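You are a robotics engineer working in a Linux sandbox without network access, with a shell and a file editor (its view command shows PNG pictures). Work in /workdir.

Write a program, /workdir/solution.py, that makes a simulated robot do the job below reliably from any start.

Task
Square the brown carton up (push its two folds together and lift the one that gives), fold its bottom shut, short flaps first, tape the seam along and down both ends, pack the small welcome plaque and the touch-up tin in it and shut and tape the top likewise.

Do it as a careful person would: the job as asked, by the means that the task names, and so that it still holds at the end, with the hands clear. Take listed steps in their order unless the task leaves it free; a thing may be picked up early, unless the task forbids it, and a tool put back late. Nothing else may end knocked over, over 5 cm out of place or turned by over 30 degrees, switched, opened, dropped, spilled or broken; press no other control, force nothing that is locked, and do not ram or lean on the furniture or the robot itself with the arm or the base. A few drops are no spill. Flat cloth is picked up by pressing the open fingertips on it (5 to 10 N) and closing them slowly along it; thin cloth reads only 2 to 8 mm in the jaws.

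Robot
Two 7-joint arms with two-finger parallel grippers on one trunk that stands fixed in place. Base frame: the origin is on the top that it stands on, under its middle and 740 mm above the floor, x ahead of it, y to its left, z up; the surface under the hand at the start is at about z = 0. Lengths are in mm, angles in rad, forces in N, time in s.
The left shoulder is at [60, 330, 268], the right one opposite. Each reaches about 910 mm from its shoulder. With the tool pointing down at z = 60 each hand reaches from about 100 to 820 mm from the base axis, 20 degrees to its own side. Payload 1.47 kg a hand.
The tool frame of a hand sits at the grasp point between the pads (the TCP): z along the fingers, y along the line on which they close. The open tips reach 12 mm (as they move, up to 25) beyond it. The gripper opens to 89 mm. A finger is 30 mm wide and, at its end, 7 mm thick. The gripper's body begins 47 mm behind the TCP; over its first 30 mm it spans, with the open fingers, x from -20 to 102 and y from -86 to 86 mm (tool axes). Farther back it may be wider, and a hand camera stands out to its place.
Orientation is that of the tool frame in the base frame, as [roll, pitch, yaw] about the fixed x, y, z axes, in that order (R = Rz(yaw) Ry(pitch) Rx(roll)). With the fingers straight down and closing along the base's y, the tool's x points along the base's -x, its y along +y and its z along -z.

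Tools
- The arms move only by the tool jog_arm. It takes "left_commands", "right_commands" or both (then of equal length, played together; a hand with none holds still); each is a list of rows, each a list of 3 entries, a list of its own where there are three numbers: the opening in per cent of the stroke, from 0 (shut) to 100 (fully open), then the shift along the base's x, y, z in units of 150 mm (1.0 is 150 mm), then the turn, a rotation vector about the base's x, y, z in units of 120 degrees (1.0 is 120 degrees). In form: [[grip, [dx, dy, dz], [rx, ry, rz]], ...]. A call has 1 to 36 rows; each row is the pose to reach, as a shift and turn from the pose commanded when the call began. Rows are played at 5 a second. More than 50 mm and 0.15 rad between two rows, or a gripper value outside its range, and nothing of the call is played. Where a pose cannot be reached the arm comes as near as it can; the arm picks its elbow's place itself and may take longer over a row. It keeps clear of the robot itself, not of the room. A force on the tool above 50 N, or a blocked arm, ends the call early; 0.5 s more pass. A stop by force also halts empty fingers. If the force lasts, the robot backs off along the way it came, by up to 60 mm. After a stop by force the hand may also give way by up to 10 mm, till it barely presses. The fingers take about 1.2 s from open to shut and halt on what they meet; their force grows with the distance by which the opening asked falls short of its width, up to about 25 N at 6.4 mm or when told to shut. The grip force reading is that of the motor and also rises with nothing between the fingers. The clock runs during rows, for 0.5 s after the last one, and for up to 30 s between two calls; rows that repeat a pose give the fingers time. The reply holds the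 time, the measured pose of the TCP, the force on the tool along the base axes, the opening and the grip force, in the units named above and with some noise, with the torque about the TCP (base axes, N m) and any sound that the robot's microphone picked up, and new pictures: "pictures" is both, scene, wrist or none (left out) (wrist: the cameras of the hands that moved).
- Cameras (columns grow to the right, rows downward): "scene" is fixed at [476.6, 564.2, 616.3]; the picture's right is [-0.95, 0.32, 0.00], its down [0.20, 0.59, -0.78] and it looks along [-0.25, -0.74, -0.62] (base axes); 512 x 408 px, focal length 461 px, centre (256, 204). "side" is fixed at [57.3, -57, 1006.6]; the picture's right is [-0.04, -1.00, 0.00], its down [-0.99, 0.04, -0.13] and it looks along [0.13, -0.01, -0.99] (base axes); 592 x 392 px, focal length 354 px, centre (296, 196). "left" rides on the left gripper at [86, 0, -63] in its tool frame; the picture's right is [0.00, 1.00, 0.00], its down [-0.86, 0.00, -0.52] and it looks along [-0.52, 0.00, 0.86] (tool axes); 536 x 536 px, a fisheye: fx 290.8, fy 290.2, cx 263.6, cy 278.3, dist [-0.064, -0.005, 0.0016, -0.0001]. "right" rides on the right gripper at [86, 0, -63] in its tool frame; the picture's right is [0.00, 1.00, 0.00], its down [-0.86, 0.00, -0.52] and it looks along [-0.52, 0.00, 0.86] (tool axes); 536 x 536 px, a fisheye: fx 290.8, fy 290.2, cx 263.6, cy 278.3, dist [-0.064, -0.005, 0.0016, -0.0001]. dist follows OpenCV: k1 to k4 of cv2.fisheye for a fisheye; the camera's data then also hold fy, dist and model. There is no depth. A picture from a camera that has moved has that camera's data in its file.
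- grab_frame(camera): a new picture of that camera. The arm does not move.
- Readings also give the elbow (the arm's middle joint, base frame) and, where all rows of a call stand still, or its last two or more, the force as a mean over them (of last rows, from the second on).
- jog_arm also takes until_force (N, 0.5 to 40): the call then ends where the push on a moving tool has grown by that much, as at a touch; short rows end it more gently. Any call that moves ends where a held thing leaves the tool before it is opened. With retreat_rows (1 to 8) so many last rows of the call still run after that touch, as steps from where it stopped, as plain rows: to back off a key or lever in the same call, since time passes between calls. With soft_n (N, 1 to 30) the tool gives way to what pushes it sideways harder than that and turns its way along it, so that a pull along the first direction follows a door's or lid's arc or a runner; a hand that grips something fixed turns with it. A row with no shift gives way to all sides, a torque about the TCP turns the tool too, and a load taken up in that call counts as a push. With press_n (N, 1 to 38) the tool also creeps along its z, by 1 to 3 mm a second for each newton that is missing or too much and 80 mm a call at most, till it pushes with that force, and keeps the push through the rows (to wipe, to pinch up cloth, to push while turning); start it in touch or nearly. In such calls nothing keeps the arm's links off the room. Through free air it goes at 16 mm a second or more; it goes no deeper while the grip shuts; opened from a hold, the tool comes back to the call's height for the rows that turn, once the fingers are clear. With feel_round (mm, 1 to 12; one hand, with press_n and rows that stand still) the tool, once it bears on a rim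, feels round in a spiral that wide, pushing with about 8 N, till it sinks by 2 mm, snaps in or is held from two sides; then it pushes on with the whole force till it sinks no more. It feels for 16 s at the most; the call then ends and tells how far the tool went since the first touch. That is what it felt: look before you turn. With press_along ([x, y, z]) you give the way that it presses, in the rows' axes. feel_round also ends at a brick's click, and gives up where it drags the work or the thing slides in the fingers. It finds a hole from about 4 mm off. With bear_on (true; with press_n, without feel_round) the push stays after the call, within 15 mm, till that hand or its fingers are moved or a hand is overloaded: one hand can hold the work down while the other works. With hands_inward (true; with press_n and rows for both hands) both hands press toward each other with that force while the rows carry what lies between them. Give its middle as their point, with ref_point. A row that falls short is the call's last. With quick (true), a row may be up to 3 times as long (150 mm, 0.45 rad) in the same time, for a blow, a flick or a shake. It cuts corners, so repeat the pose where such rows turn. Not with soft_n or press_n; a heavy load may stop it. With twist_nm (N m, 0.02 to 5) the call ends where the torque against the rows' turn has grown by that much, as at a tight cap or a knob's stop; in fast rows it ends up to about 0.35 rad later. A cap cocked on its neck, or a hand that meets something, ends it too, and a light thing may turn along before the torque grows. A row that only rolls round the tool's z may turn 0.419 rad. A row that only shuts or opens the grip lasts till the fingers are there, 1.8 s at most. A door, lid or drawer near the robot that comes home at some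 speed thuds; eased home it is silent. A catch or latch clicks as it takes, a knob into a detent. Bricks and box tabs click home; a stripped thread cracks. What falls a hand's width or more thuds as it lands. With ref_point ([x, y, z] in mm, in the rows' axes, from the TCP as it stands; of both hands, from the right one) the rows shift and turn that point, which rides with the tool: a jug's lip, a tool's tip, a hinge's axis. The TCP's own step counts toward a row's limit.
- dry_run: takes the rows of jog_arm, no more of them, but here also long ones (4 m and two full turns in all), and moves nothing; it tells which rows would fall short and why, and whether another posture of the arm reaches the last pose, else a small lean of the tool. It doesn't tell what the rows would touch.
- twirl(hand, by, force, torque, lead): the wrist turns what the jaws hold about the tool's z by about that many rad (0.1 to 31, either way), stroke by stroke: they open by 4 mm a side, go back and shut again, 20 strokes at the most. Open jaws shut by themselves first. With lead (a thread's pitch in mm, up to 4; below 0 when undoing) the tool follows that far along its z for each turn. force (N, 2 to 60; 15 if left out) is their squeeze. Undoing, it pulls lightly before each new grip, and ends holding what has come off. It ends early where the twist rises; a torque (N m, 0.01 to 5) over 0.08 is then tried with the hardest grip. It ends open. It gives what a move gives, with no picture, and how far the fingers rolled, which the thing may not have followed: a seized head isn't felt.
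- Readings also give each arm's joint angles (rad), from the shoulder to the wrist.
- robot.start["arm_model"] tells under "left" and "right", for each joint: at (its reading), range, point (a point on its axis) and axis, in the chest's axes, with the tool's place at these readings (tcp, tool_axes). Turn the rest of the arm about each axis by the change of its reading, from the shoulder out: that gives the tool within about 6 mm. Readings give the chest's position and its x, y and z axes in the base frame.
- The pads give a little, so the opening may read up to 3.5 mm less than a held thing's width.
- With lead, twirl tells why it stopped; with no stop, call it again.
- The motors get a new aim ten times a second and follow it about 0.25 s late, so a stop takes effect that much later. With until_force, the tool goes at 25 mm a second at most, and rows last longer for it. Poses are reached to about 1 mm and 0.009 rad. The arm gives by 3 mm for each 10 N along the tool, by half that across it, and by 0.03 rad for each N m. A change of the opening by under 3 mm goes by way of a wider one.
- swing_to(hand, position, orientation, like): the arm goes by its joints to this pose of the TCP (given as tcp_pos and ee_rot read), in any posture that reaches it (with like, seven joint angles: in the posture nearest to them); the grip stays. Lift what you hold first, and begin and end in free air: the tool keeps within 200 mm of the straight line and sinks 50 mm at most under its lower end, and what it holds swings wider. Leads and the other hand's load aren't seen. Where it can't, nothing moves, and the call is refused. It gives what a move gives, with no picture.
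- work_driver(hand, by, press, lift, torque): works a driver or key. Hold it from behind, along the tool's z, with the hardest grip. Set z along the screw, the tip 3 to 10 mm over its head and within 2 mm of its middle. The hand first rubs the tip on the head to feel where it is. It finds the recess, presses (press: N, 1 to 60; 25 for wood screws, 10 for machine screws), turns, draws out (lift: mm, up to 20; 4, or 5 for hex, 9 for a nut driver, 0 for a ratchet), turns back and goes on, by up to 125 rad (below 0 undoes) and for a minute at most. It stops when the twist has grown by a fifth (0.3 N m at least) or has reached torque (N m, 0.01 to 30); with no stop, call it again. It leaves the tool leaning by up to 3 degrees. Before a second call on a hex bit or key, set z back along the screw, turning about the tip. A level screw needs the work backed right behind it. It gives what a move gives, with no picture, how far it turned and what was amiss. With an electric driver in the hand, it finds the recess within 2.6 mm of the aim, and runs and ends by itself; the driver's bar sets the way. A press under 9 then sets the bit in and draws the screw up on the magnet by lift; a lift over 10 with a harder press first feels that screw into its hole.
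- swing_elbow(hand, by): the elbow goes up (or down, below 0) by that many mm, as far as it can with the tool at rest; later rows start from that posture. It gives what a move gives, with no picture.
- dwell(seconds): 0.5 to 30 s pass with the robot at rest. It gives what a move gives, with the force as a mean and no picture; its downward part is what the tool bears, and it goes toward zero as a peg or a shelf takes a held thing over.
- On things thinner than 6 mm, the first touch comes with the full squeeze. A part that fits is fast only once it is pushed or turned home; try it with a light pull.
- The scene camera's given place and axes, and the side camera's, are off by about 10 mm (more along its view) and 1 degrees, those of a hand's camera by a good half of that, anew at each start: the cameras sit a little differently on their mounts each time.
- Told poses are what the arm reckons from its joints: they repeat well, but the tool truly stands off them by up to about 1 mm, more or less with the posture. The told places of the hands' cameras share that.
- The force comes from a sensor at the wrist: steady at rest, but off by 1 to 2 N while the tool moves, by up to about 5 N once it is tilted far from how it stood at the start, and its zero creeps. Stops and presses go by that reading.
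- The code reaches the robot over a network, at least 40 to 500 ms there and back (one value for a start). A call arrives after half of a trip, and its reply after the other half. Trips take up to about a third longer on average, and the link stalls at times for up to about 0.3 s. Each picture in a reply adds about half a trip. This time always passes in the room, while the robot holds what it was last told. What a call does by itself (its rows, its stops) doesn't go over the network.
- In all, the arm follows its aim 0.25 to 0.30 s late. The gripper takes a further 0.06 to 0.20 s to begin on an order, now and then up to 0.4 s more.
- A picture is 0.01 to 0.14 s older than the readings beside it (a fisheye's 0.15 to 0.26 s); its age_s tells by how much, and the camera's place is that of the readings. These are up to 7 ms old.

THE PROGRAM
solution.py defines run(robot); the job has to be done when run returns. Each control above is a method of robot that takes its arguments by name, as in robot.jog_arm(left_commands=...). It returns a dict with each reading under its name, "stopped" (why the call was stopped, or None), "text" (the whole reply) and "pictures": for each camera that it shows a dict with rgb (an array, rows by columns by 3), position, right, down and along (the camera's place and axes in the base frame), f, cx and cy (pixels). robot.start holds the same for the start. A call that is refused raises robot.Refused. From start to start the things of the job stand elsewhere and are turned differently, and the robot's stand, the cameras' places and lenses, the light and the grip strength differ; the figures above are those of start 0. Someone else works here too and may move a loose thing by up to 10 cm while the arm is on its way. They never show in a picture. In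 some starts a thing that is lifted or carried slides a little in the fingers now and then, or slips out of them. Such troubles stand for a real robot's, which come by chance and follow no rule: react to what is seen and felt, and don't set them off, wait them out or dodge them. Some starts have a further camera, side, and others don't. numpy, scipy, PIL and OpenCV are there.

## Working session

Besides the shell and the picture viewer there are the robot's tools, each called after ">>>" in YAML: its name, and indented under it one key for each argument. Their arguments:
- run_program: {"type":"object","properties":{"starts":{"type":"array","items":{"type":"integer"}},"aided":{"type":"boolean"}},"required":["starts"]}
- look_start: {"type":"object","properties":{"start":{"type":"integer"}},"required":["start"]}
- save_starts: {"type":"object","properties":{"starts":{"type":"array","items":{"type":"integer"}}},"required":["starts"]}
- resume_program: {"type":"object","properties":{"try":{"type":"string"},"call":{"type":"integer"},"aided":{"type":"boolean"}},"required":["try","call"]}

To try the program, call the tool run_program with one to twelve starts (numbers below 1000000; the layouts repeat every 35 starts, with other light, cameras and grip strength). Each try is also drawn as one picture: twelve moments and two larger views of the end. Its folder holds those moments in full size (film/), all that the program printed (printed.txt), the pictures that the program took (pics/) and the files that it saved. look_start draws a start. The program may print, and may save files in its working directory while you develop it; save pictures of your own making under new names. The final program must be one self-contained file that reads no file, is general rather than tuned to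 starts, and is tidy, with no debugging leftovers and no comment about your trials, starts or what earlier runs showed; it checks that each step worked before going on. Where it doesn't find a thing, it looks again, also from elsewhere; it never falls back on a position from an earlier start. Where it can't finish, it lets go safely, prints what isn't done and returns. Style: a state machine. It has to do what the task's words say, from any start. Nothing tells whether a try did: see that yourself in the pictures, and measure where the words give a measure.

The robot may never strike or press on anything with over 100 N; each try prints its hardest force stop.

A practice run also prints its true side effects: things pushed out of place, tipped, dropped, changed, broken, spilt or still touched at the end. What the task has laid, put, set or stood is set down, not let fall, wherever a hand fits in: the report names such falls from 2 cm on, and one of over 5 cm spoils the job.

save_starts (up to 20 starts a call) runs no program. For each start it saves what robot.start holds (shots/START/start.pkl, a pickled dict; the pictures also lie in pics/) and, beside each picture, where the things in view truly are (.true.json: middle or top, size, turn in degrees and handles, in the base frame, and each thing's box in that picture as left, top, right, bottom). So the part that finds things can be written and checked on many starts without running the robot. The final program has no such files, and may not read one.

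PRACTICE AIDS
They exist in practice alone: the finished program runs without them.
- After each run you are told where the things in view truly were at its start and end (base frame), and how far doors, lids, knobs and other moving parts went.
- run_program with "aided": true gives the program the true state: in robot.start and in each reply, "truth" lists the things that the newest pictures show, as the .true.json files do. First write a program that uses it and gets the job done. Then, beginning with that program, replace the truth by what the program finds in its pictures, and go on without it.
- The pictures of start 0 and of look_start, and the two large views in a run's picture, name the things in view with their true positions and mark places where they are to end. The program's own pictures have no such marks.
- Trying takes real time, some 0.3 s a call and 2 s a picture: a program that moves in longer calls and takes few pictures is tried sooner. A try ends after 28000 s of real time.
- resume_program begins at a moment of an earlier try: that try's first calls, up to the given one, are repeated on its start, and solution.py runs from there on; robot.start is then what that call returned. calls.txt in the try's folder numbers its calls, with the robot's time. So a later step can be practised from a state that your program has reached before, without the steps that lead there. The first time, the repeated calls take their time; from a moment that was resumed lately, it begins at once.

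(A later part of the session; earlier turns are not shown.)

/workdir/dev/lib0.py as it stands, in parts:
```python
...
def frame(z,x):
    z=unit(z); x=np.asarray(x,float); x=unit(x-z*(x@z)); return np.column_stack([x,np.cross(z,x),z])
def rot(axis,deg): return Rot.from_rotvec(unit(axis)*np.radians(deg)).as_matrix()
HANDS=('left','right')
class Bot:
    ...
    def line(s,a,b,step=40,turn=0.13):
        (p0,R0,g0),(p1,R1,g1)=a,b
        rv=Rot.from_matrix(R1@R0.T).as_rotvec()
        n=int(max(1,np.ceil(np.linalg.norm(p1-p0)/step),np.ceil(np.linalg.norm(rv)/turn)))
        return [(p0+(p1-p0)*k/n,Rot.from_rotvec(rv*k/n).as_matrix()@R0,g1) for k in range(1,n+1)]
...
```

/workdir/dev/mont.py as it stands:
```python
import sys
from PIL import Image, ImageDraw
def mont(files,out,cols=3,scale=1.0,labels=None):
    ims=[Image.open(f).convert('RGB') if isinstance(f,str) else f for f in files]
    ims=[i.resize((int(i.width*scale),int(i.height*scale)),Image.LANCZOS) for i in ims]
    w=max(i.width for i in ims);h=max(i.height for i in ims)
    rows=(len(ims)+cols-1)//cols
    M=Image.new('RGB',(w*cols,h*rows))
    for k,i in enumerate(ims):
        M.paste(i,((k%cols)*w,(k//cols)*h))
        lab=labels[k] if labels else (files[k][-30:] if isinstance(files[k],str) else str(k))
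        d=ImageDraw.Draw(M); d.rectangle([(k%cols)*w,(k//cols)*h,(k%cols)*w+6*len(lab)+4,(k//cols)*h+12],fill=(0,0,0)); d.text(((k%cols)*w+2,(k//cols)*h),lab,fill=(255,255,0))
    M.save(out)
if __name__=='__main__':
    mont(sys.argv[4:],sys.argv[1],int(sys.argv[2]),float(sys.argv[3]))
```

>>> run_program:
  starts: [0]
  aided: true

```text
start 0: the program ran to its end; ended at 31 s after 19 calls; force stops 0; side effects: none; picture: runs/003_start0/film.png
truly, at the start (base frame, mm): brown carton middle [138.0, -147.0, 2.0], turned -86.0 degrees; small welcome plaque middle [291.0, 172.0, 10.0], turned -50.0 degrees; brown carton inside top [93.0, -150.0, 89.0], turned -86.0 degrees; touch-up tin middle [112.0, 67.0, 23.0], turned 123.0 degrees; carton leaflet middle [548.0, -206.0, 133.0], turned -102.0 degrees; brown carton back top flap middle [242.0, -311.0, 12.0], turned to 0.0 degrees (shut 90.0, open 0.0); brown carton right top flap middle [241.0, -346.0, 5.0], turned to -0.0 degrees (shut 90.0, open 0.0); brown carton back wall middle [149.0, -317.0, 12.0], turned to 178.0 degrees (shut 90.0, open 0.0); brown carton front top flap middle [232.0, -141.0, 2.0], turned to 0.0 degrees (shut 90.0, open 0.0); brown carton left top flap middle [225.0, -106.0, 9.0], turned to 0.0 degrees (shut 90.0, open 0.0); red tape gun middle [161.0, -559.0, 29.0], turned 17.0 degrees; brown carton left wall middle [136.0, -112.0, 9.0], turned to 2.0 degrees (shut 90.0, open 0.0); brown carton back bottom flap middle [55.0, -323.0, 12.0], turned to 0.0 degrees (shut 90.0, open 0.0)
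truly, at the end (base frame, mm): brown carton middle [138.0, -147.0, 2.0], turned -86.0 degrees; small welcome plaque middle [291.0, 172.0, 10.0], turned -50.0 degrees; brown carton inside top [93.0, -150.0, 89.0], turned -86.0 degrees; touch-up tin middle [112.0, 67.0, 23.0], turned 123.0 degrees; brown carton front top flap middle [232.0, -141.0, 2.0], turned to 0.0 degrees (shut 90.0, open 0.0); brown carton left wall middle [136.0, -112.0, 9.0], turned to 2.0 degrees (shut 90.0, open 0.0); brown carton back wall middle [149.0, -317.0, 12.0], turned to 178.0 degrees (shut 90.0, open 0.0); brown carton left top flap middle [225.0, -106.0, 9.0], turned to 0.0 degrees (shut 90.0, open 0.0); brown carton back top flap middle [242.0, -311.0, 12.0], turned to 0.0 degrees (shut 90.0, open 0.0); brown carton right top flap middle [241.0, -346.0, 5.0], turned to -0.0 degrees (shut 90.0, open 0.0); brown carton front bottom flap middle [44.0, -153.0, 2.0], turned to 0.0 degrees (shut 90.0, open 0.0); brown carton left bottom flap middle [46.0, -118.0, 9.0], turned to 0.0 degrees (shut 90.0, open 0.0); brown carton back bottom flap middle [55.0, -323.0, 12.0], turned to 0.0 degrees (shut 90.0, open 0.0); carton leaflet middle [548.0, -206.0, 133.0], turned -102.0 degrees; red tape gun middle [161.0, -559.0, 29.0], turned 17.0 degrees
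truly, parts that move: brown carton back top flap turns from 90 (shut) to 0 (open) degrees: 0 at the start, 0 to 0 on the way, 0 at the end; brown carton right top flap turns from 90 (shut) to 0 (open) degrees: -0 at the start, -0 to -0 on the way, -0 at the end; brown carton back wall turns from 90 (shut) to 0 (open) degrees: 178 at the start, 178 to 178 on the way, 178 at the end; brown carton front top flap turns from 90 (shut) to 0 (open) degrees: 0 at the start, 0 to 0 on the way, 0 at the end; brown carton left top flap turns from 90 (shut) to 0 (open) degrees: 0 at the start, 0 to 0 on the way, 0 at the end; brown carton left wall turns from 90 (shut) to 0 (open) degrees: 2 at the start, 2 to 2 on the way, 2 at the end; brown carton back bottom flap turns from 90 (shut) to 0 (open) degrees: 0 at the start, 0 to 0 on the way, 0 at the end; brown carton front bottom flap turns from 90 (shut) to 0 (open) degrees: 0 at the start, 0 to 0 on the way, 0 at the end
rton left top flap', 'centre': [225.0, -106.0, 9.0], 'handles': [[260.0, -104.0, 9.0]], 'moves': 'turns', 'axis': [-0.06, 1.0, -0.03], 'pivot': [182.0, -109.0, 9.0], 'now': 0.0, 'shut_open': [90.0, 0.0]}, {'name': 'brown carton back top flap', 'centre': [242.0, -311.0, 12.0], 'handles': [[277.0, -308.0, 12.0]], 'moves': 'turns', 'axis': [-0.06, 1.0, 0.0], 'pivot': [199.0, -313.0, 12.0], 'now': 0.0, 'shut_open': [90.0, 0.0]}, {'name': 'brown carton right top flap', 'centre': [241.0, -346.0, 5.0], 'handles': [[275.0, -344.0, 5.0]], 'moves': 'turns', 'axis': [0.06, -1.0, 0.03], 'pivot': [198.0, -349.0, 5.0], 'now': -0.0, 'shut_open': [90.0, 0.0]}, {'name': 'brown carton front bottom flap', 'centre': [44.0, -153.0, 2.0], 'handles': [[7.0, -116.0, 2.0]], 'moves': 'turns', 'axis': [-0.06, 1.0, 0.0], 'pivot': [87.0,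 -150.0, 2.0], 'now': 0.0, 'shut_open': [90.0, 0.0]}, {'name': 'brown carton left bottom flap', 'centre': [46.0, -118.0, 9.0], 'handles': [[13.0, -147.0, 10.0]], 'moves': 'turns', 'axis': [0.06, -1.0, 0.03], 'pivot': [89.0, -115.0, 9.0], 'now': 0.0, 'shut_open': [90.0, 0.0]}, {'name': 'brown carton back bottom flap', 'centre': [55.0, -323.0, 12.0], 'handles': [[23.0, -364.0, 12.0]], 'moves': 'turns', 'axis': [0.06, -1.0, 0.0], 'pivot': [98.0, -320.0, 12.0], 'now': 0.0, 'shut_open': [90.0, 0.0]}, {'name': 'carton leaflet', 'centre': [548.0, -206.0, 133.0], 'size': [420.0, 193.0, 265.0], 'yaw': -102.0, 'tilt': 0, 'foot_top_z': [0.0, 265.0]}, {'name': 'red tape gun', 'centre': [161.0, -559.0, 29.0], 'size': [307.0, 125.0, 58.0], 'yaw': 17.0, 'tilt': 0, 'foot_top_z': [0.0, 58.0], 'handles': [[77.0, -603.0, 29.0]]}], 'pictures': {}}
clock: 30.9
left_tcp_pos: [400.7, 249.3, 350.3]
left_ee_rot: [-3.141, -0.002, -3.14]
left_force: [0.1, 0.0, 0.2]
left_mean force: [0.0, -0.01, 0.07]
left_wrist_torque: [0.0, 0.01, 0.01]
left_gripper_width: 88.8
left_grip_force: 0.0
left_joint angles: [-0.003, -0.438, 0.182, 2.105, 0.079, 1.471, -2.986]
left_elbow: [-17.9, 320.0, 554.9]
right_tcp_pos: [184.0, -206.2, 316.6]
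right_ee_rot: [3.063, -0.276, 0.019]
right_force: [0.3, -0.3, 0.2]
right_mean force: [0.42, -0.21, 0.27]
right_wrist_torque: [0.03, 0.05, 0.01]
right_gripper_width: 0.0
right_grip_force: 18.3
right_joint angles: [0.066, -1.461, 0.435, 2.616, 0.312, 1.689, 0.25]
right_elbow: [-227.0, -326.9, 348.0]
right joints allow a turn about the tool's z of: [2.443, -5.585]
chest position: [-0.1, -0.1, 268.0]
chest axes: [[1.0, 0.0, 0.0], [0.0, 1.0, 0.0], [0.0, 0.0, 1.0]]
```

```bash
cd /workdir; ls -R runs/003_start0 | head -60; cat runs/003_start0/calls.txt; head -c 2500 runs/003_start0/printed.txt; grep -n refused runs/003_start0/printed.txt; grep -o "^{'stopped.\{600\}" runs/003_start0/printed.txt
```

```text
runs/003_start0:
calls.txt
film
film.png
pics
printed.txt
solution.py

runs/003_start0/film:
00_0s.png
01_5s.png
02_5s.png
03_11s.png
04_11s.png
05_18s.png
06_18s.png
07_25s.png
08_25s.png
09_31s.png
10_31s.png
11_31s.png

runs/003_start0/pics:
000_left.json
000_left.png
000_right.json
000_right.png
000_scene.json
000_scene.png
000_side.json
000_side.png
003_right.json
003_right.png
006_right.json
006_right.png
009_right.json
009_right.png
011_right.json
011_right.png
014_right.json
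014_right.png
016_right.json
016_right.png
019_right.json
019_right.png
021_right.json
021_right.png
023_right.json
023_right.png
023_scene.json
023_scene.png
1 3.2 s jog_arm
2 4.9 s swing_to
3 5.1 s grab_frame
4 9.2 s swing_to
5 9.5 s grab_frame
6 11.2 s swing_to
7 11.5 s grab_frame
8 13.7 s swing_to
9 14.1 s grab_frame
10 18.3 s swing_to
11 18.6 s grab_frame
12 21.0 s swing_to
13 21.3 s grab_frame
14 24.8 s swing_to
15 25.1 s grab_frame
16 27.9 s swing_to
17 28.2 s grab_frame
18 28.6 s dry_run
19 30.9 s jog_arm
/workdir/runs/003_start0 ['Refused', 'start']
clock: 3.2
left_tcp_pos: [400.7, 249.5, 350.4]
left_ee_rot: [-3.141, -0.002, -3.14]
left_force: [0.1, 0.1, -0.1]
left_wrist_torque: [-0.01, 0.01, -0.01]
left_gripper_width: 88.8
left_grip_force: 0.0
left_joint angles: [-0.003, -0.438, 0.182, 2.105, 0.079, 1.471, -2.986]
left_elbow: [-17.9, 320.0, 554.9]
right_tcp_pos: [354.9, -296.5, 335.1]
right_ee_rot: [3.141, 0.0, -3.14]
right_force: [0.1, 0.0, -0.2]
right_wrist_torque: [0.01, 0.02, 0.0]
right_gripper_width: 88.8
right_grip_force: 0.0
right_joint angles: [1.23, -0.918, -0.674, 2.244, -0.522, 1.679, -2.424]
right_elbow: [22.1, -536.8, 477.9]
left joints allow a turn about the tool's z of: [0.175, -6.283]
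chest position: [-0.1, -0.1, 268.0]
chest axes: [[1.0, 0.0, 0.0], [0.0, 1.0, 0.0], [0.0, 0.0, 1.0]]
dict_keys(['stopped', 'text', 'clock', 'left_tcp_pos', 'left_ee_rot', 'left_force', 'left_wrist_torque', 'left_gripper_width', 'left_grip_force', 'left_joint angles', 'left_elbow', 'right_tcp_pos', 'right_ee_rot', 'right_force', 'right_wrist_torque', 'right_gripper_width', 'right_grip_force', 'right_joint angles', 'right_elbow', "left joints allow a turn about the tool's z of", 'chest position', 'chest axes', 'truth', 'pictures'])
clock: 4.9
left_tcp_pos: [400.6, 249.7, 350.5]
left_ee_rot: [-3.141, -0.002, -3.14]
left_force: [0.3, 0.0, -0.1]
left_wrist_torque: [0.01, 0.06, 0.0]
left_gripper_width: 88.8
left_grip_force: 0.0
left_joint angles: [-0.003, -0.438, 0.182, 2.105, 0.079, 1.471, -2.988]
left_elbow: [-17.9, 320.0, 554.9]
right_tcp_pos: [402.6, -179.2, 277.9]
right_ee_rot: [-3.14, 0.419, 2.948]
right_force: [0.6, -0.3, 0.1]
right_wrist_torque: [0.05, 0.09, 0.01]
right_gripper_width: 88.8
right_grip_force: 0.1
right_joint angles: [1.164, -0.681, -0.489, 2.51, -0.726, 1.093, -1.918]
right_elbow: [24.1, -476.0, 524.9]
chest position: [-0.1, -0.1, 268.0]
chest axes: [[1.0, 0.0, 0.0], [0.0, 1.0, 0.0], [0.0, 0.0, 1.0]]
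clock: 9.2
left_tcp_pos: [400.6, 249.5, 350.5]
left_ee_rot: [-3.141, -0.002, -3.14]
left_force: [0.1, 0.1, 0.1]
left_wrist_torque: [-0.01, 0.01, -0.01]
left_gripper_width: 88.8
left_grip_force: 0.1
left_joint angles: [-0.003, -0.438, 0.182, 2.105, 0.079, 1.471, -2.986]
left_elbow: [-17.9, 320.0, 554.9]
right_tcp_pos: [199.4, -519.2, 131.1]
right_ee_rot: [3.141, -0.539, -1.573]
right_force: [0.0, -0.5, 0.6]
right_wrist_torque: [0.12, 0.0, -0.01]
right_gripper_width: 88.8
right_grip_force: 0.0
right_joint angles: [-1.452, -0.672, 0.834, 2.786, -3.01{'stopped': None, 'text': "right hand would fall short: row 2 (row 2: the arm would meet the robot's body; short by 170.0 mm and 0.0 rad; no clear posture reaches the last pose from here)", 'right hand would fall short': "row 2 (row 2: the arm would meet the robot's body; short by 170.0 mm and 0.0 rad; no clear posture reaches the last pose from here)", 'truth': [{'name': 'brown carton', 'centre': [138.0, -147.0, 2.0], 'size': [240.0, 101.0, 4.0], 'yaw': -86.0, 'tilt': 0, 'foot_top_z': [0.0, 4.0]}, {'name': 'small welcome plaque', 'centre': [291.0, 172.0, 10.0], 'size': [200.0, 52.0, 19.0], 'yaw': -50.
```

```bash
cd /workdir; python3 dev/mont.py /tmp/a.png 3 1.1 runs/003_start0/pics/{006,009,011,014,016,019}_right.png; python3 dev/mont.py /tmp/b.png 2 1.6 runs/003_start0/pics/{003,021}_right.png
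```

```text
(no output)
```

View /tmp/a.png

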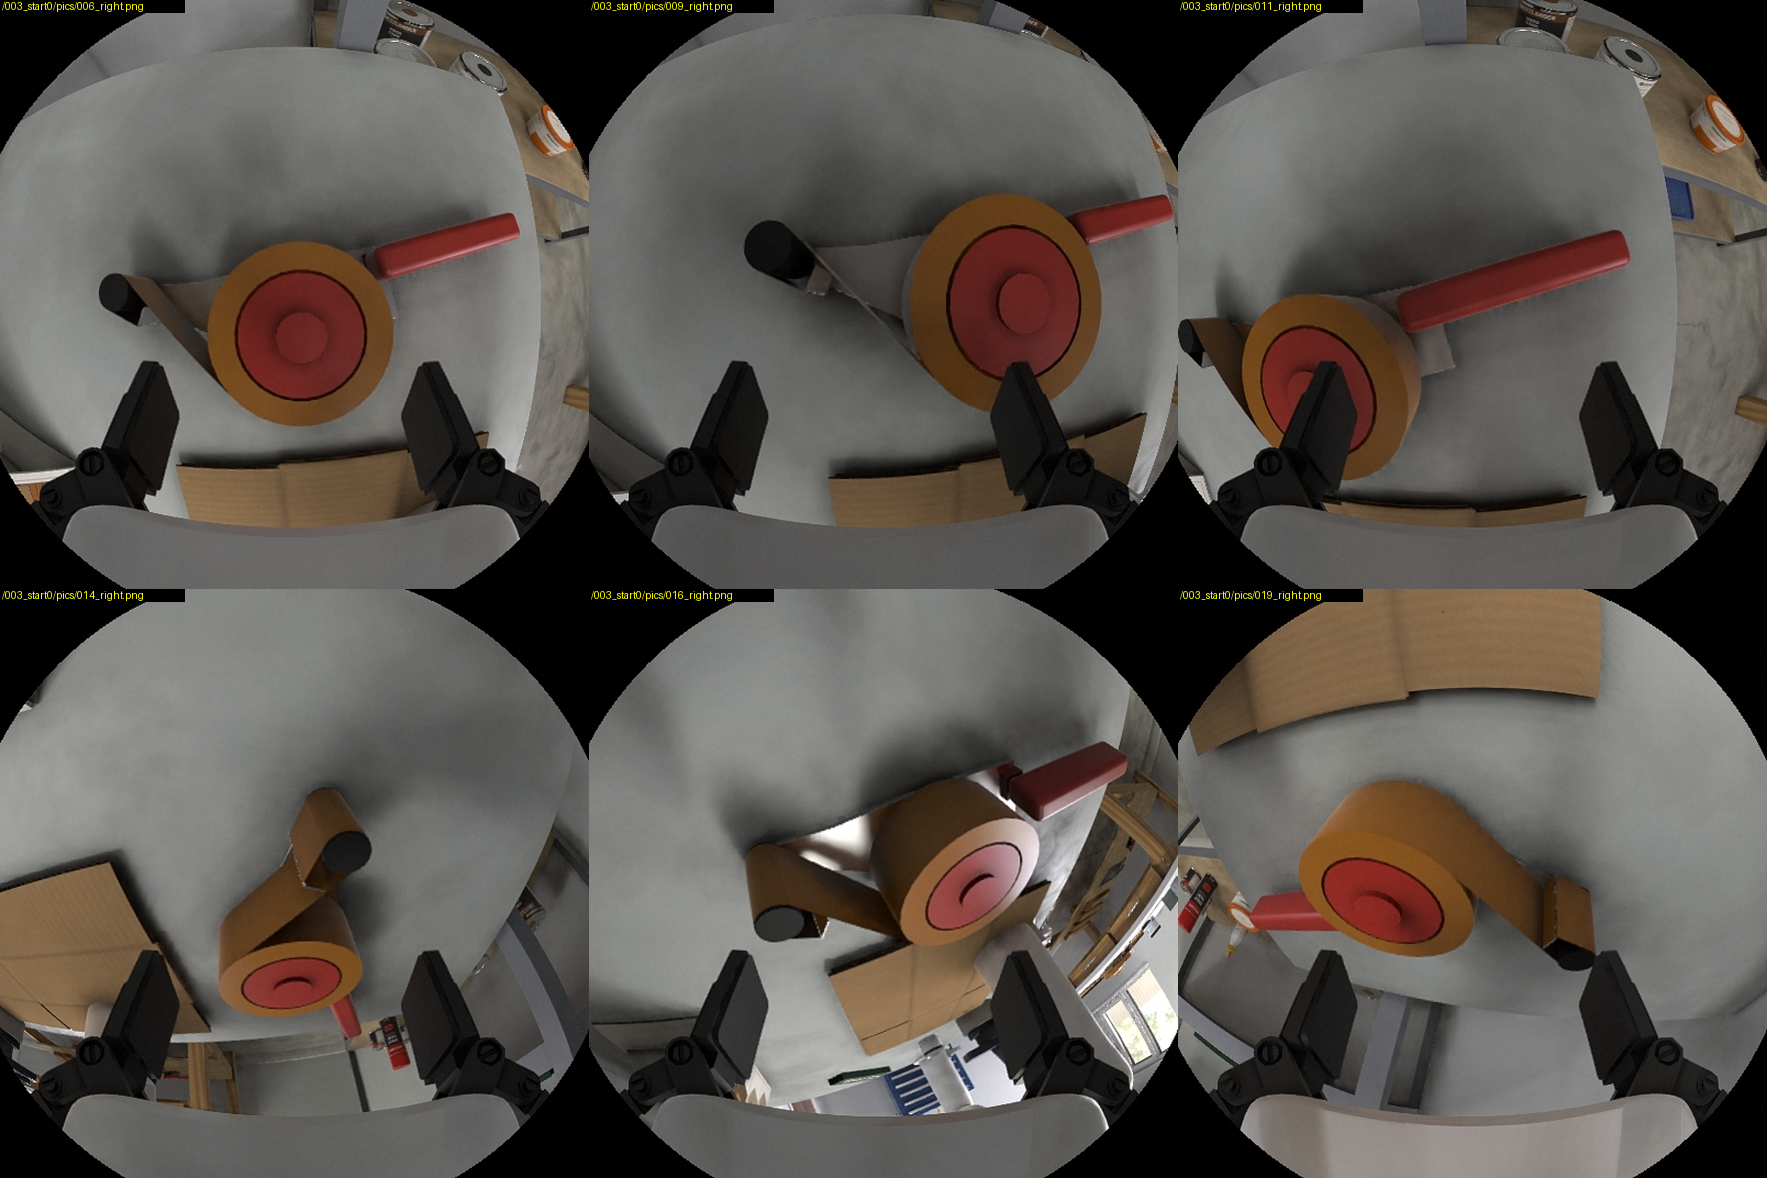

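View /tmp/b.png

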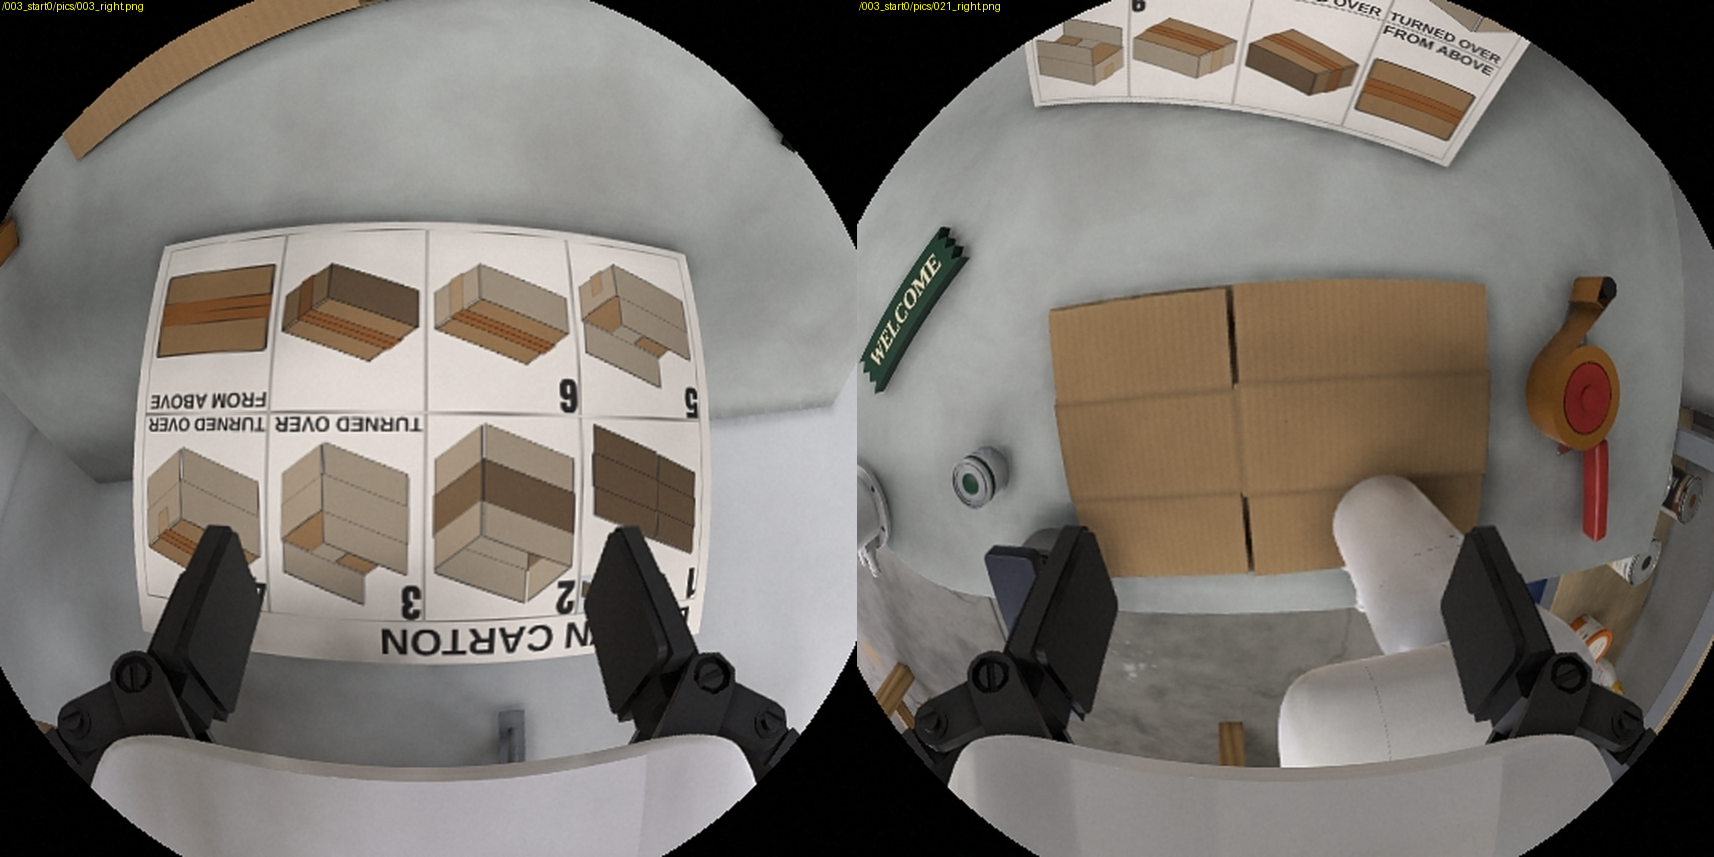

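```bash
cd /workdir; cat > dev/cam.py <<'E'
import numpy as np, json, cv2
from PIL import Image
A=np.array
def load(f):
    f=f.replace('.png','')
    c=json.load(open(f+'.json')); c['rgb']=A(Image.open(f+'.png').convert('RGB')); return c
def proj(c,P):
    P=np.asarray(P,float); d=P-A(c['position']); x=d@A(c['right']); y=d@A(c['down']); z=d@A(c['along'])
    if c.get('model')=='fisheye':
        r=np.hypot(x,y)+1e-9; t=np.arctan2(r,z); k=c['dist']; td=t*(1+k[0]*t**2+k[1]*t**4+k[2]*t**6+k[3]*t**8)
        return np.stack([c['cx']+c['f']*td*x/r,c['cy']+c['fy']*td*y/r],-1)
    return np.stack([c['cx']+c['f']*x/z,c['cy']+c.get('fy',c['f'])*y/z],-1)
def ray(c,uv):
    x=(uv[0]-c['cx'])/c['f']; y=(uv[1]-c['cy'])/c.get('fy',c['f'])
    if c.get('model')=='fisheye':
        td=np.hypot(x,y); t=td; k=c['dist']
        for _ in range(20): t=td/(1+k[0]*t**2+k[1]*t**4+k[2]*t**6+k[3]*t**8)
        v=A([np.sin(t)*x/td,np.sin(t)*y/td,np.cos(t)])
    else: v=A([x,y,1.]); v/=np.linalg.norm(v)
    return A(c['position']),v[0]*A(c['right'])+v[1]*A(c['down'])+v[2]*A(c['along'])
def tri(obs):
    M=np.zeros((3,3));b=np.zeros(3)
    for c,uv in obs:
        o,d=ray(c,uv); Q=np.eye(3)-np.outer(d,d); M+=Q;b+=Q@o
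    p=np.linalg.solve(M,b); return p,[np.linalg.norm(proj(c,p)-uv) for c,uv in obs]
def ortho(c,o,ex,ey,xr,yr,s=3,grid=20):
    xs=np.arange(xr[0],xr[1],1/s); ys=np.arange(yr[1],yr[0],-1/s)
    X,Y=np.meshgrid(xs,ys); P=A(o,float)+X[...,None]*A(ex)+Y[...,None]*A(ey)
    uv=proj(c,P).astype(np.float32); im=cv2.remap(c['rgb'],uv[...,0],uv[...,1],cv2.INTER_CUBIC)
    if grid:
        ov=im.copy()
        for x in range(int(np.ceil(xr[0]/grid))*grid,int(xr[1]),grid):
            u=int((x-xr[0])*s); cv2.line(ov,(u,0),(u,im.shape[0]),(0,255,255),1); cv2.putText(im,str(x),(u+1,22),0,0.35,(255,255,0)); cv2.putText(ov,str(x),(u+1,22),0,0.35,(255,255,0))
        for y in range(int(np.ceil(yr[0]/grid))*grid,int(yr[1]),grid):
            v=int((yr[1]-y)*s); cv2.line(ov,(0,v),(im.shape[1],v),(0,255,255),1); cv2.putText(im,str(y),(1,v-1),0,0.35,(255,255,0)); cv2.putText(ov,str(y),(1,v-1),0,0.35,(255,255,0))
        im=cv2.addWeighted(im,.8,ov,.2,0)
    return Image.fromarray(im)
E
cat > /tmp/g.py <<'E'
import sys; sys.path.insert(0,'dev')
from cam import *; from mont import mont
a=np.radians(17); ex=A([np.cos(a),np.sin(a),0]); ey=A([-np.sin(a),np.cos(a),0])
ims=[];L=[]
for n,z,xr in (('006',54,(20,260)),('009',54,(20,260)),('011',44,(-90,150)),('006',44,(-90,150)),('011',2,(-90,150)),('009',2,(20,260))):
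    c=load(f'runs/003_start0/pics/{n}_right'); c['rgb']=(255*(c['rgb']/255)**.6).astype(np.uint8)
    ims.append(ortho(c,[77,-603,z],ex,ey,xr,(-40,110),3.5)); L.append(n+' z%d'%z)
mont(ims,'/tmp/a.png',2,1,L)
E
python3 /tmp/g.py
```

```text
(no output)
```

View /tmp/a.png

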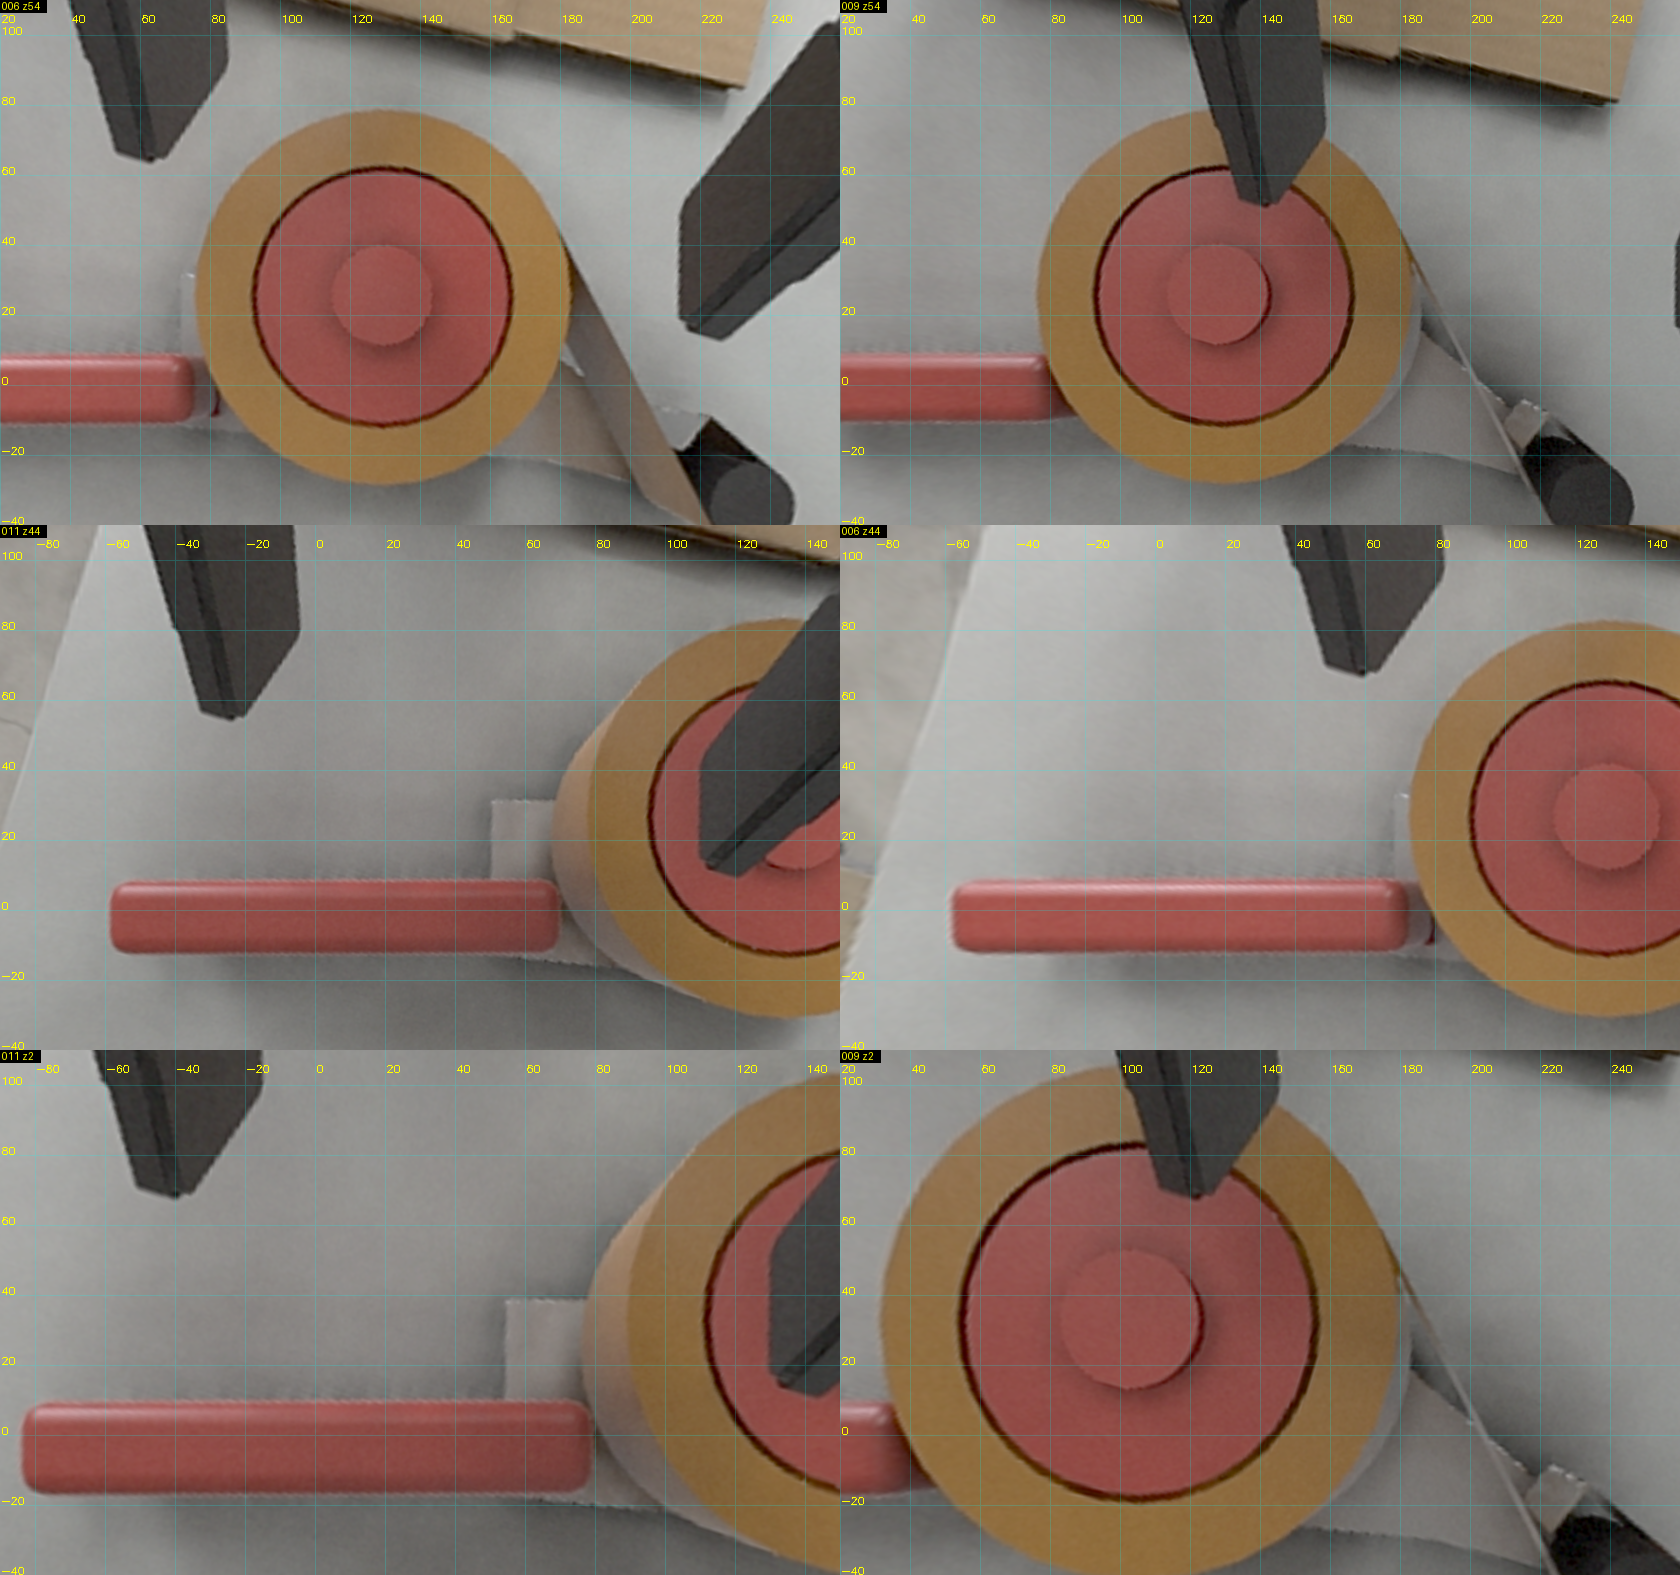

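```bash
cd /workdir; cat > dev/kin.py <<'E'
LO=A([-3.054,-2.024,-3.054,-0.052,-3.054,-1.658,-3.054]); HI=A([3.054,2.059,3.054,3.159,3.054,3.106,3.054])
DH=[(0,0,268),(-90,0,0),(90,0,293),(90,52.5,0),(90,77.5,342.5),(90,0,0),(-90,76,97)]
SIDE={'left':1,'right':-1}
def fk(h,q):
    q=A(q,float)*(A([-1,1,-1,1,-1,1,-1]) if h=='left' else 1)
    p=A([60.,330*SIDE[h],0]); R=np.eye(3); pts=[];ax=[]
    for i,((al,a,d),t) in enumerate(zip(DH,q)):
        ca,sa=np.cos(np.radians(al)),np.sin(np.radians(al)); c,s=np.cos(t),np.sin(t)
        p=p+R[:,0]*a; R=R@A([[c,-s,0],[s*ca,c*ca,-sa],[s*sa,c*sa,ca]]); p=p+R[:,2]*d
        pts.append(p); ax.append(R[:,2]*(-1 if h=='left' and i%2==0 else 1))
    return p+R[:,2]*150,R,A(pts),A(ax)
def ik(h,p,R,q,n=60,center=0.0):
    q=A(q,float)
    for it in range(n):
        t,Q,pts,ax=fk(h,q)
        e=np.r_[(p-t)/300,Rot.from_matrix(R@Q.T).as_rotvec()]
        if np.linalg.norm(e)<1e-3 and (it>8 or not center): return q,True
        J=np.vstack([np.cross(ax,t-pts).T/300,ax.T]); Ji=J.T@np.linalg.inv(J@J.T+1e-3*np.eye(6))
        dq=Ji@e
        if center and it<n-10:
            u=(q-(HI+LO)/2)/((HI-LO)/2); dq+=(np.eye(7)-Ji@J)@(-center*u**5)
        dq*=min(1,0.4/(np.abs(dq).max()+1e-9)); q=np.clip(q+dq,LO,HI)
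    return q,False
def margin(q): return np.minimum(q-LO,HI-q).min()
def iks(h,p,R,n=30,seed=0):
    rs=np.random.RandomState(seed); out=[]
    for _ in range(n):
        q,ok=ik(h,A(p,float),R,rs.uniform(LO,HI)*0.7,center=0.3)
        if ok: out.append(q)
    return out
E
cat > /tmp/k.py <<'E'
exec(open('dev/lib0.py').read()); exec(open('dev/kin.py').read())
np.set_printoptions(precision=2,suppress=True,linewidth=150)
for s in (0,1,2,16):
    d=pickle.load(open(f'shots/{s}/start.pkl','rb'))
    for h in HANDS:
        t,R,pts,ax=fk(h,d[h+'_joint angles']); print(A(d[h+'_joint angles']),t-d[h+'_tcp_pos'],Rot.from_matrix(R.T@Rot.from_euler('xyz',d[h+'_ee_rot']).as_matrix()).as_rotvec(),pts[3]-d[h+'_elbow'])
G=rot([0,0,1],17); o=A([77,-603,29.])
for beta in (0,45,60):
    b=np.radians(beta); R=G@frame([np.sin(b),0,-np.cos(b)],[1,0,1])
    print(beta)
    for q in sorted(iks('right',o+G@[35,0,2],R,12),key=lambda q:-margin(q))[:5]: print(q,margin(q),fk('right',q)[2][[3,4]].ravel())
E
python3 /tmp/k.py
```

```text
[ 0.22  0.34  0.46  1.56 -0.15  1.28 -2.44] [-5.12  1.57 -8.27] [ 0.01 -0.02 -0.01] [ 0.32  0.18 -0.43]
[ 1.23 -0.92 -0.67  2.24 -0.52  1.68 -2.42] [   2.99 -324.65  405.9 ] [ 0.82  0.83 -0.67] [-0.83 -0.43  0.24]
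[ 1.42 -0.7  -0.88  2.28 -0.53  1.38 -2.36] [ 71.12 324.15 525.54] [-0.77  0.96  0.7 ] [-0.07  0.33  0.4 ]
[ 0.52 -0.07  0.    2.06  0.    1.15 -2.62] [ 65.89  37.95 487.69] [ 0.49  0.84 -0.  ] [-0.3  -0.15 -0.05]
[ 0.47 -0.09  0.04  2.06  0.    1.17 -2.63] [ 60.08 -35.33 487.51] [-0.48  0.86 -0.  ] [-0.15  0.46 -0.45]
[ 1.3  -0.75 -0.72  2.15 -0.46  1.6  -2.43] [  42.23 -240.67  411.96] [ 0.69  0.78 -0.52] [-0.27  0.16  0.21]
[ 0.47 -0.11  0.03  2.08  0.01  1.17 -2.64] [ 54.46 -31.14 508.01] [-0.49  0.9  -0.  ] [0.94 0.16 0.05]
[ 1.35 -0.64 -0.85  2.31 -0.48  1.32 -2.4 ] [  50.14 -321.34  578.75] [ 0.75  1.09 -0.67] [ 0.28 -0.7  -0.26]
0
[-0.38  0.45 -1.24  0.63 -2.36 -0.62  0.59] 0.678446049366481 [ 174.09 -428.2   524.8    62.5  -651.74  278.04]
[-0.23 -0.68 -1.41  0.27 -1.11  0.77 -0.91] 0.32256412930959666 [-125.57 -340.19  500.52   48.52 -548.8   278.06]
[-0.5  -0.35 -1.07  0.22 -0.69  0.49 -1.2 ] 0.2684094771693462 [ -29.52 -333.88  551.86   63.62 -532.98  278.01]
[-1.03 -0.23 -0.42  0.18 -0.24  0.4  -1.52] 0.23472777872156697 [  32.07 -324.96  564.31   84.45 -521.43  278.01]
[-1.57 -0.22  0.23  0.18  0.13  0.39 -1.76] 0.2314836863303369 [  71.89 -317.47  565.16  102.61 -517.23  278.  ]
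45
[-0.36 -1.36 -1.83  0.5  -0.86  1.07 -1.52] 0.5566308054593081 [-228.18 -274.32  317.6   -81.18 -571.99  203.13]
[-0.26 -0.95 -1.84  0.46 -0.45  0.83 -1.84] 0.5097490696563088 [-191.43 -315.8   426.7   -64.19 -569.62  220.06]
[-0.26 -0.95 -1.84  0.46 -0.44  0.83 -1.84] 0.5095442876243284 [-191.14 -316.02  427.18  -64.09 -569.62  220.17]
[-0.   -0.42 -1.92  0.45  0.34  0.8  -2.44] 0.5019196418253957 [ -76.38 -379.37  527.94  -31.36 -585.18  247.  ]
[ 1.9  -0.9   2.31  0.83 -2.   -1.38 -0.21] 0.2762444121054666 [ 103.44 -580.06  423.53 -111.38 -644.25  153.27]
60
[-0.23 -1.15 -1.98  0.6  -0.38  1.   -1.95] 0.6482291792954283 [-219.27 -313.52  369.7  -101.18 -583.73  179.03]
[-0.   -0.76 -2.08  0.58  0.12  0.95 -2.36] 0.6355227927187779 [-160.02 -375.15  463.34  -83.86 -596.32  201.44]
[-0.35 -1.46 -1.94  0.63 -0.68  1.16 -1.7 ] 0.5654261727548386 [-232.07 -274.35  282.21 -111.6  -581.81  162.76]
[-1.63  0.95 -0.47  1.   -2.15 -1.41 -0.14] 0.24801650862919944 [  19.45 -593.88  399.63 -133.24 -655.83   89.53]
[-1.63  0.96 -0.47  0.99 -2.14 -1.41 -0.15] 0.24321422338066534 [  20.95 -594.39  399.06 -133.31 -655.55   89.59]
```

```bash
cd /workdir; python3 - <<'E'
s=open('dev/kin.py').read()
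s=s.replace("""    q=A(q,float)*(A([-1,1,-1,1,-1,1,-1]) if h=='left' else 1)
""","""    sg=A([-SIDE[h],1,-SIDE[h],-1,-SIDE[h],1,-SIDE[h]]); q=A(q,float)*sg+[0,0,0,3.10669,0,0,0]
""").replace("(-1 if h=='left' and i%2==0 else 1)","sg[i]")
open('dev/kin.py','w').write(s)
E
python3 /tmp/k.py
```

```text
[ 0.22  0.34  0.46  1.56 -0.15  1.28 -2.44] [ -9.64   3.72 -15.43] [ 0.02 -0.03 -0.01] [ 0.32  0.18 -0.43]
[ 1.23 -0.92 -0.67  2.24 -0.52  1.68 -2.42] [ -7.23   1.66 -12.46] [-0.02 -0.02  0.02] [-0.83 -0.43  0.24]
[ 1.42 -0.7  -0.88  2.28 -0.53  1.38 -2.36] [-10.86  -0.38 -13.21] [ 0.02 -0.03 -0.02] [-0.07  0.33  0.4 ]
[ 0.52 -0.07  0.    2.06  0.    1.15 -2.62] [ -9.44  -5.58 -14.33] [-0.02 -0.03  0.  ] [-0.3  -0.15 -0.05]
[ 0.47 -0.09  0.04  2.06  0.    1.17 -2.63] [ -9.19   5.68 -14.28] [ 0.02 -0.03  0.  ] [-0.15  0.46 -0.45]
[ 1.3  -0.75 -0.72  2.15 -0.46  1.6  -2.43] [ -7.81   1.59 -13.68] [-0.02 -0.02  0.02] [-0.27  0.16  0.21]
[ 0.47 -0.11  0.03  2.08  0.01  1.17 -2.64] [ -9.42   5.65 -14.88] [ 0.02 -0.03  0.  ] [0.94 0.16 0.05]
[ 1.35 -0.64 -0.85  2.31 -0.48  1.32 -2.4 ] [-11.1    0.09 -13.17] [-0.02 -0.03  0.01] [ 0.28 -0.7  -0.26]
0
[-0.19  1.07 -1.54  2.58 -1.82 -1.13  0.1 ] 0.5316648096039331 [ 303.22 -429.09  408.12   40.54 -622.46  278.03]
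[-0.5  -0.35 -1.06  2.89 -0.69  0.49 -1.21] 0.26831316974759556 [ -28.89 -333.81  552.06   63.78 -532.86  278.01]
[-0.51 -0.34 -1.05  2.89 -0.67  0.48 -1.22] 0.2665684827758845 [ -26.15 -333.5   552.91   64.48 -532.33  278.01]
[-0.61 -0.3  -0.92  2.9  -0.57  0.45 -1.29] 0.2566347745357027 [ -10.48 -331.56  557.2    68.87 -529.22  278.01]
[-1.1  -0.22 -0.34  2.93 -0.19  0.4  -1.55] 0.23315235463901862 [  37.37 -323.95  564.74   86.75 -520.56  278.  ]
45
[-0.24 -0.88 -1.84  2.66 -0.35  0.8  -1.91] 0.5032527926928139 [-180.35 -323.99  443.5   -60.21 -570.12  223.73]
[-0.01 -0.43 -1.91  2.66  0.33  0.8  -2.44] 0.5017553819002685 [ -77.83 -378.75  527.29  -31.66 -584.91  246.79]
[-0.04 -0.47 -1.89  2.66  0.27  0.78 -2.39] 0.4985110712689136 [ -88.48 -374.13  522.19  -33.89 -582.96  245.19]
[-1.4   0.8  -0.67  2.26 -2.09 -1.26 -0.13] 0.3984953535978357 [  68.95 -570.21  443.58 -110.31 -650.23  152.42]
[ 1.88 -0.89  2.33  2.28 -2.01 -1.37 -0.2 ] 0.28666764401196 [ 100.64 -579.35  425.41 -111.32 -644.69  153.16]
60
[-0.19 -1.05 -1.99  2.52 -0.26  0.97 -2.05] 0.6413175692674344 [-209.27 -327.61  394.85  -97.24 -585.6   184.61]
[ 0.   -0.75 -2.09  2.52  0.14  0.95 -2.37] 0.6361645281002919 [-158.09 -376.66  465.14  -83.45 -596.76  201.9 ]
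[-0.02 -0.78 -2.07  2.52  0.1   0.94 -2.34] 0.6352070909653258 [-164.03 -371.98  459.46  -84.7  -595.4   200.41]
[-1.61  0.96 -0.49  2.11 -2.14 -1.42 -0.16] 0.23428590550035922 [  23.72 -595.31  397.99 -133.43 -655.02   89.68]
[ 0.61 -1.   -2.59  2.   -2.85 -1.    0.57] 0.20350094005774721 [-145.61 -508.11  388.85 -112.56 -704.11   99.36]
```

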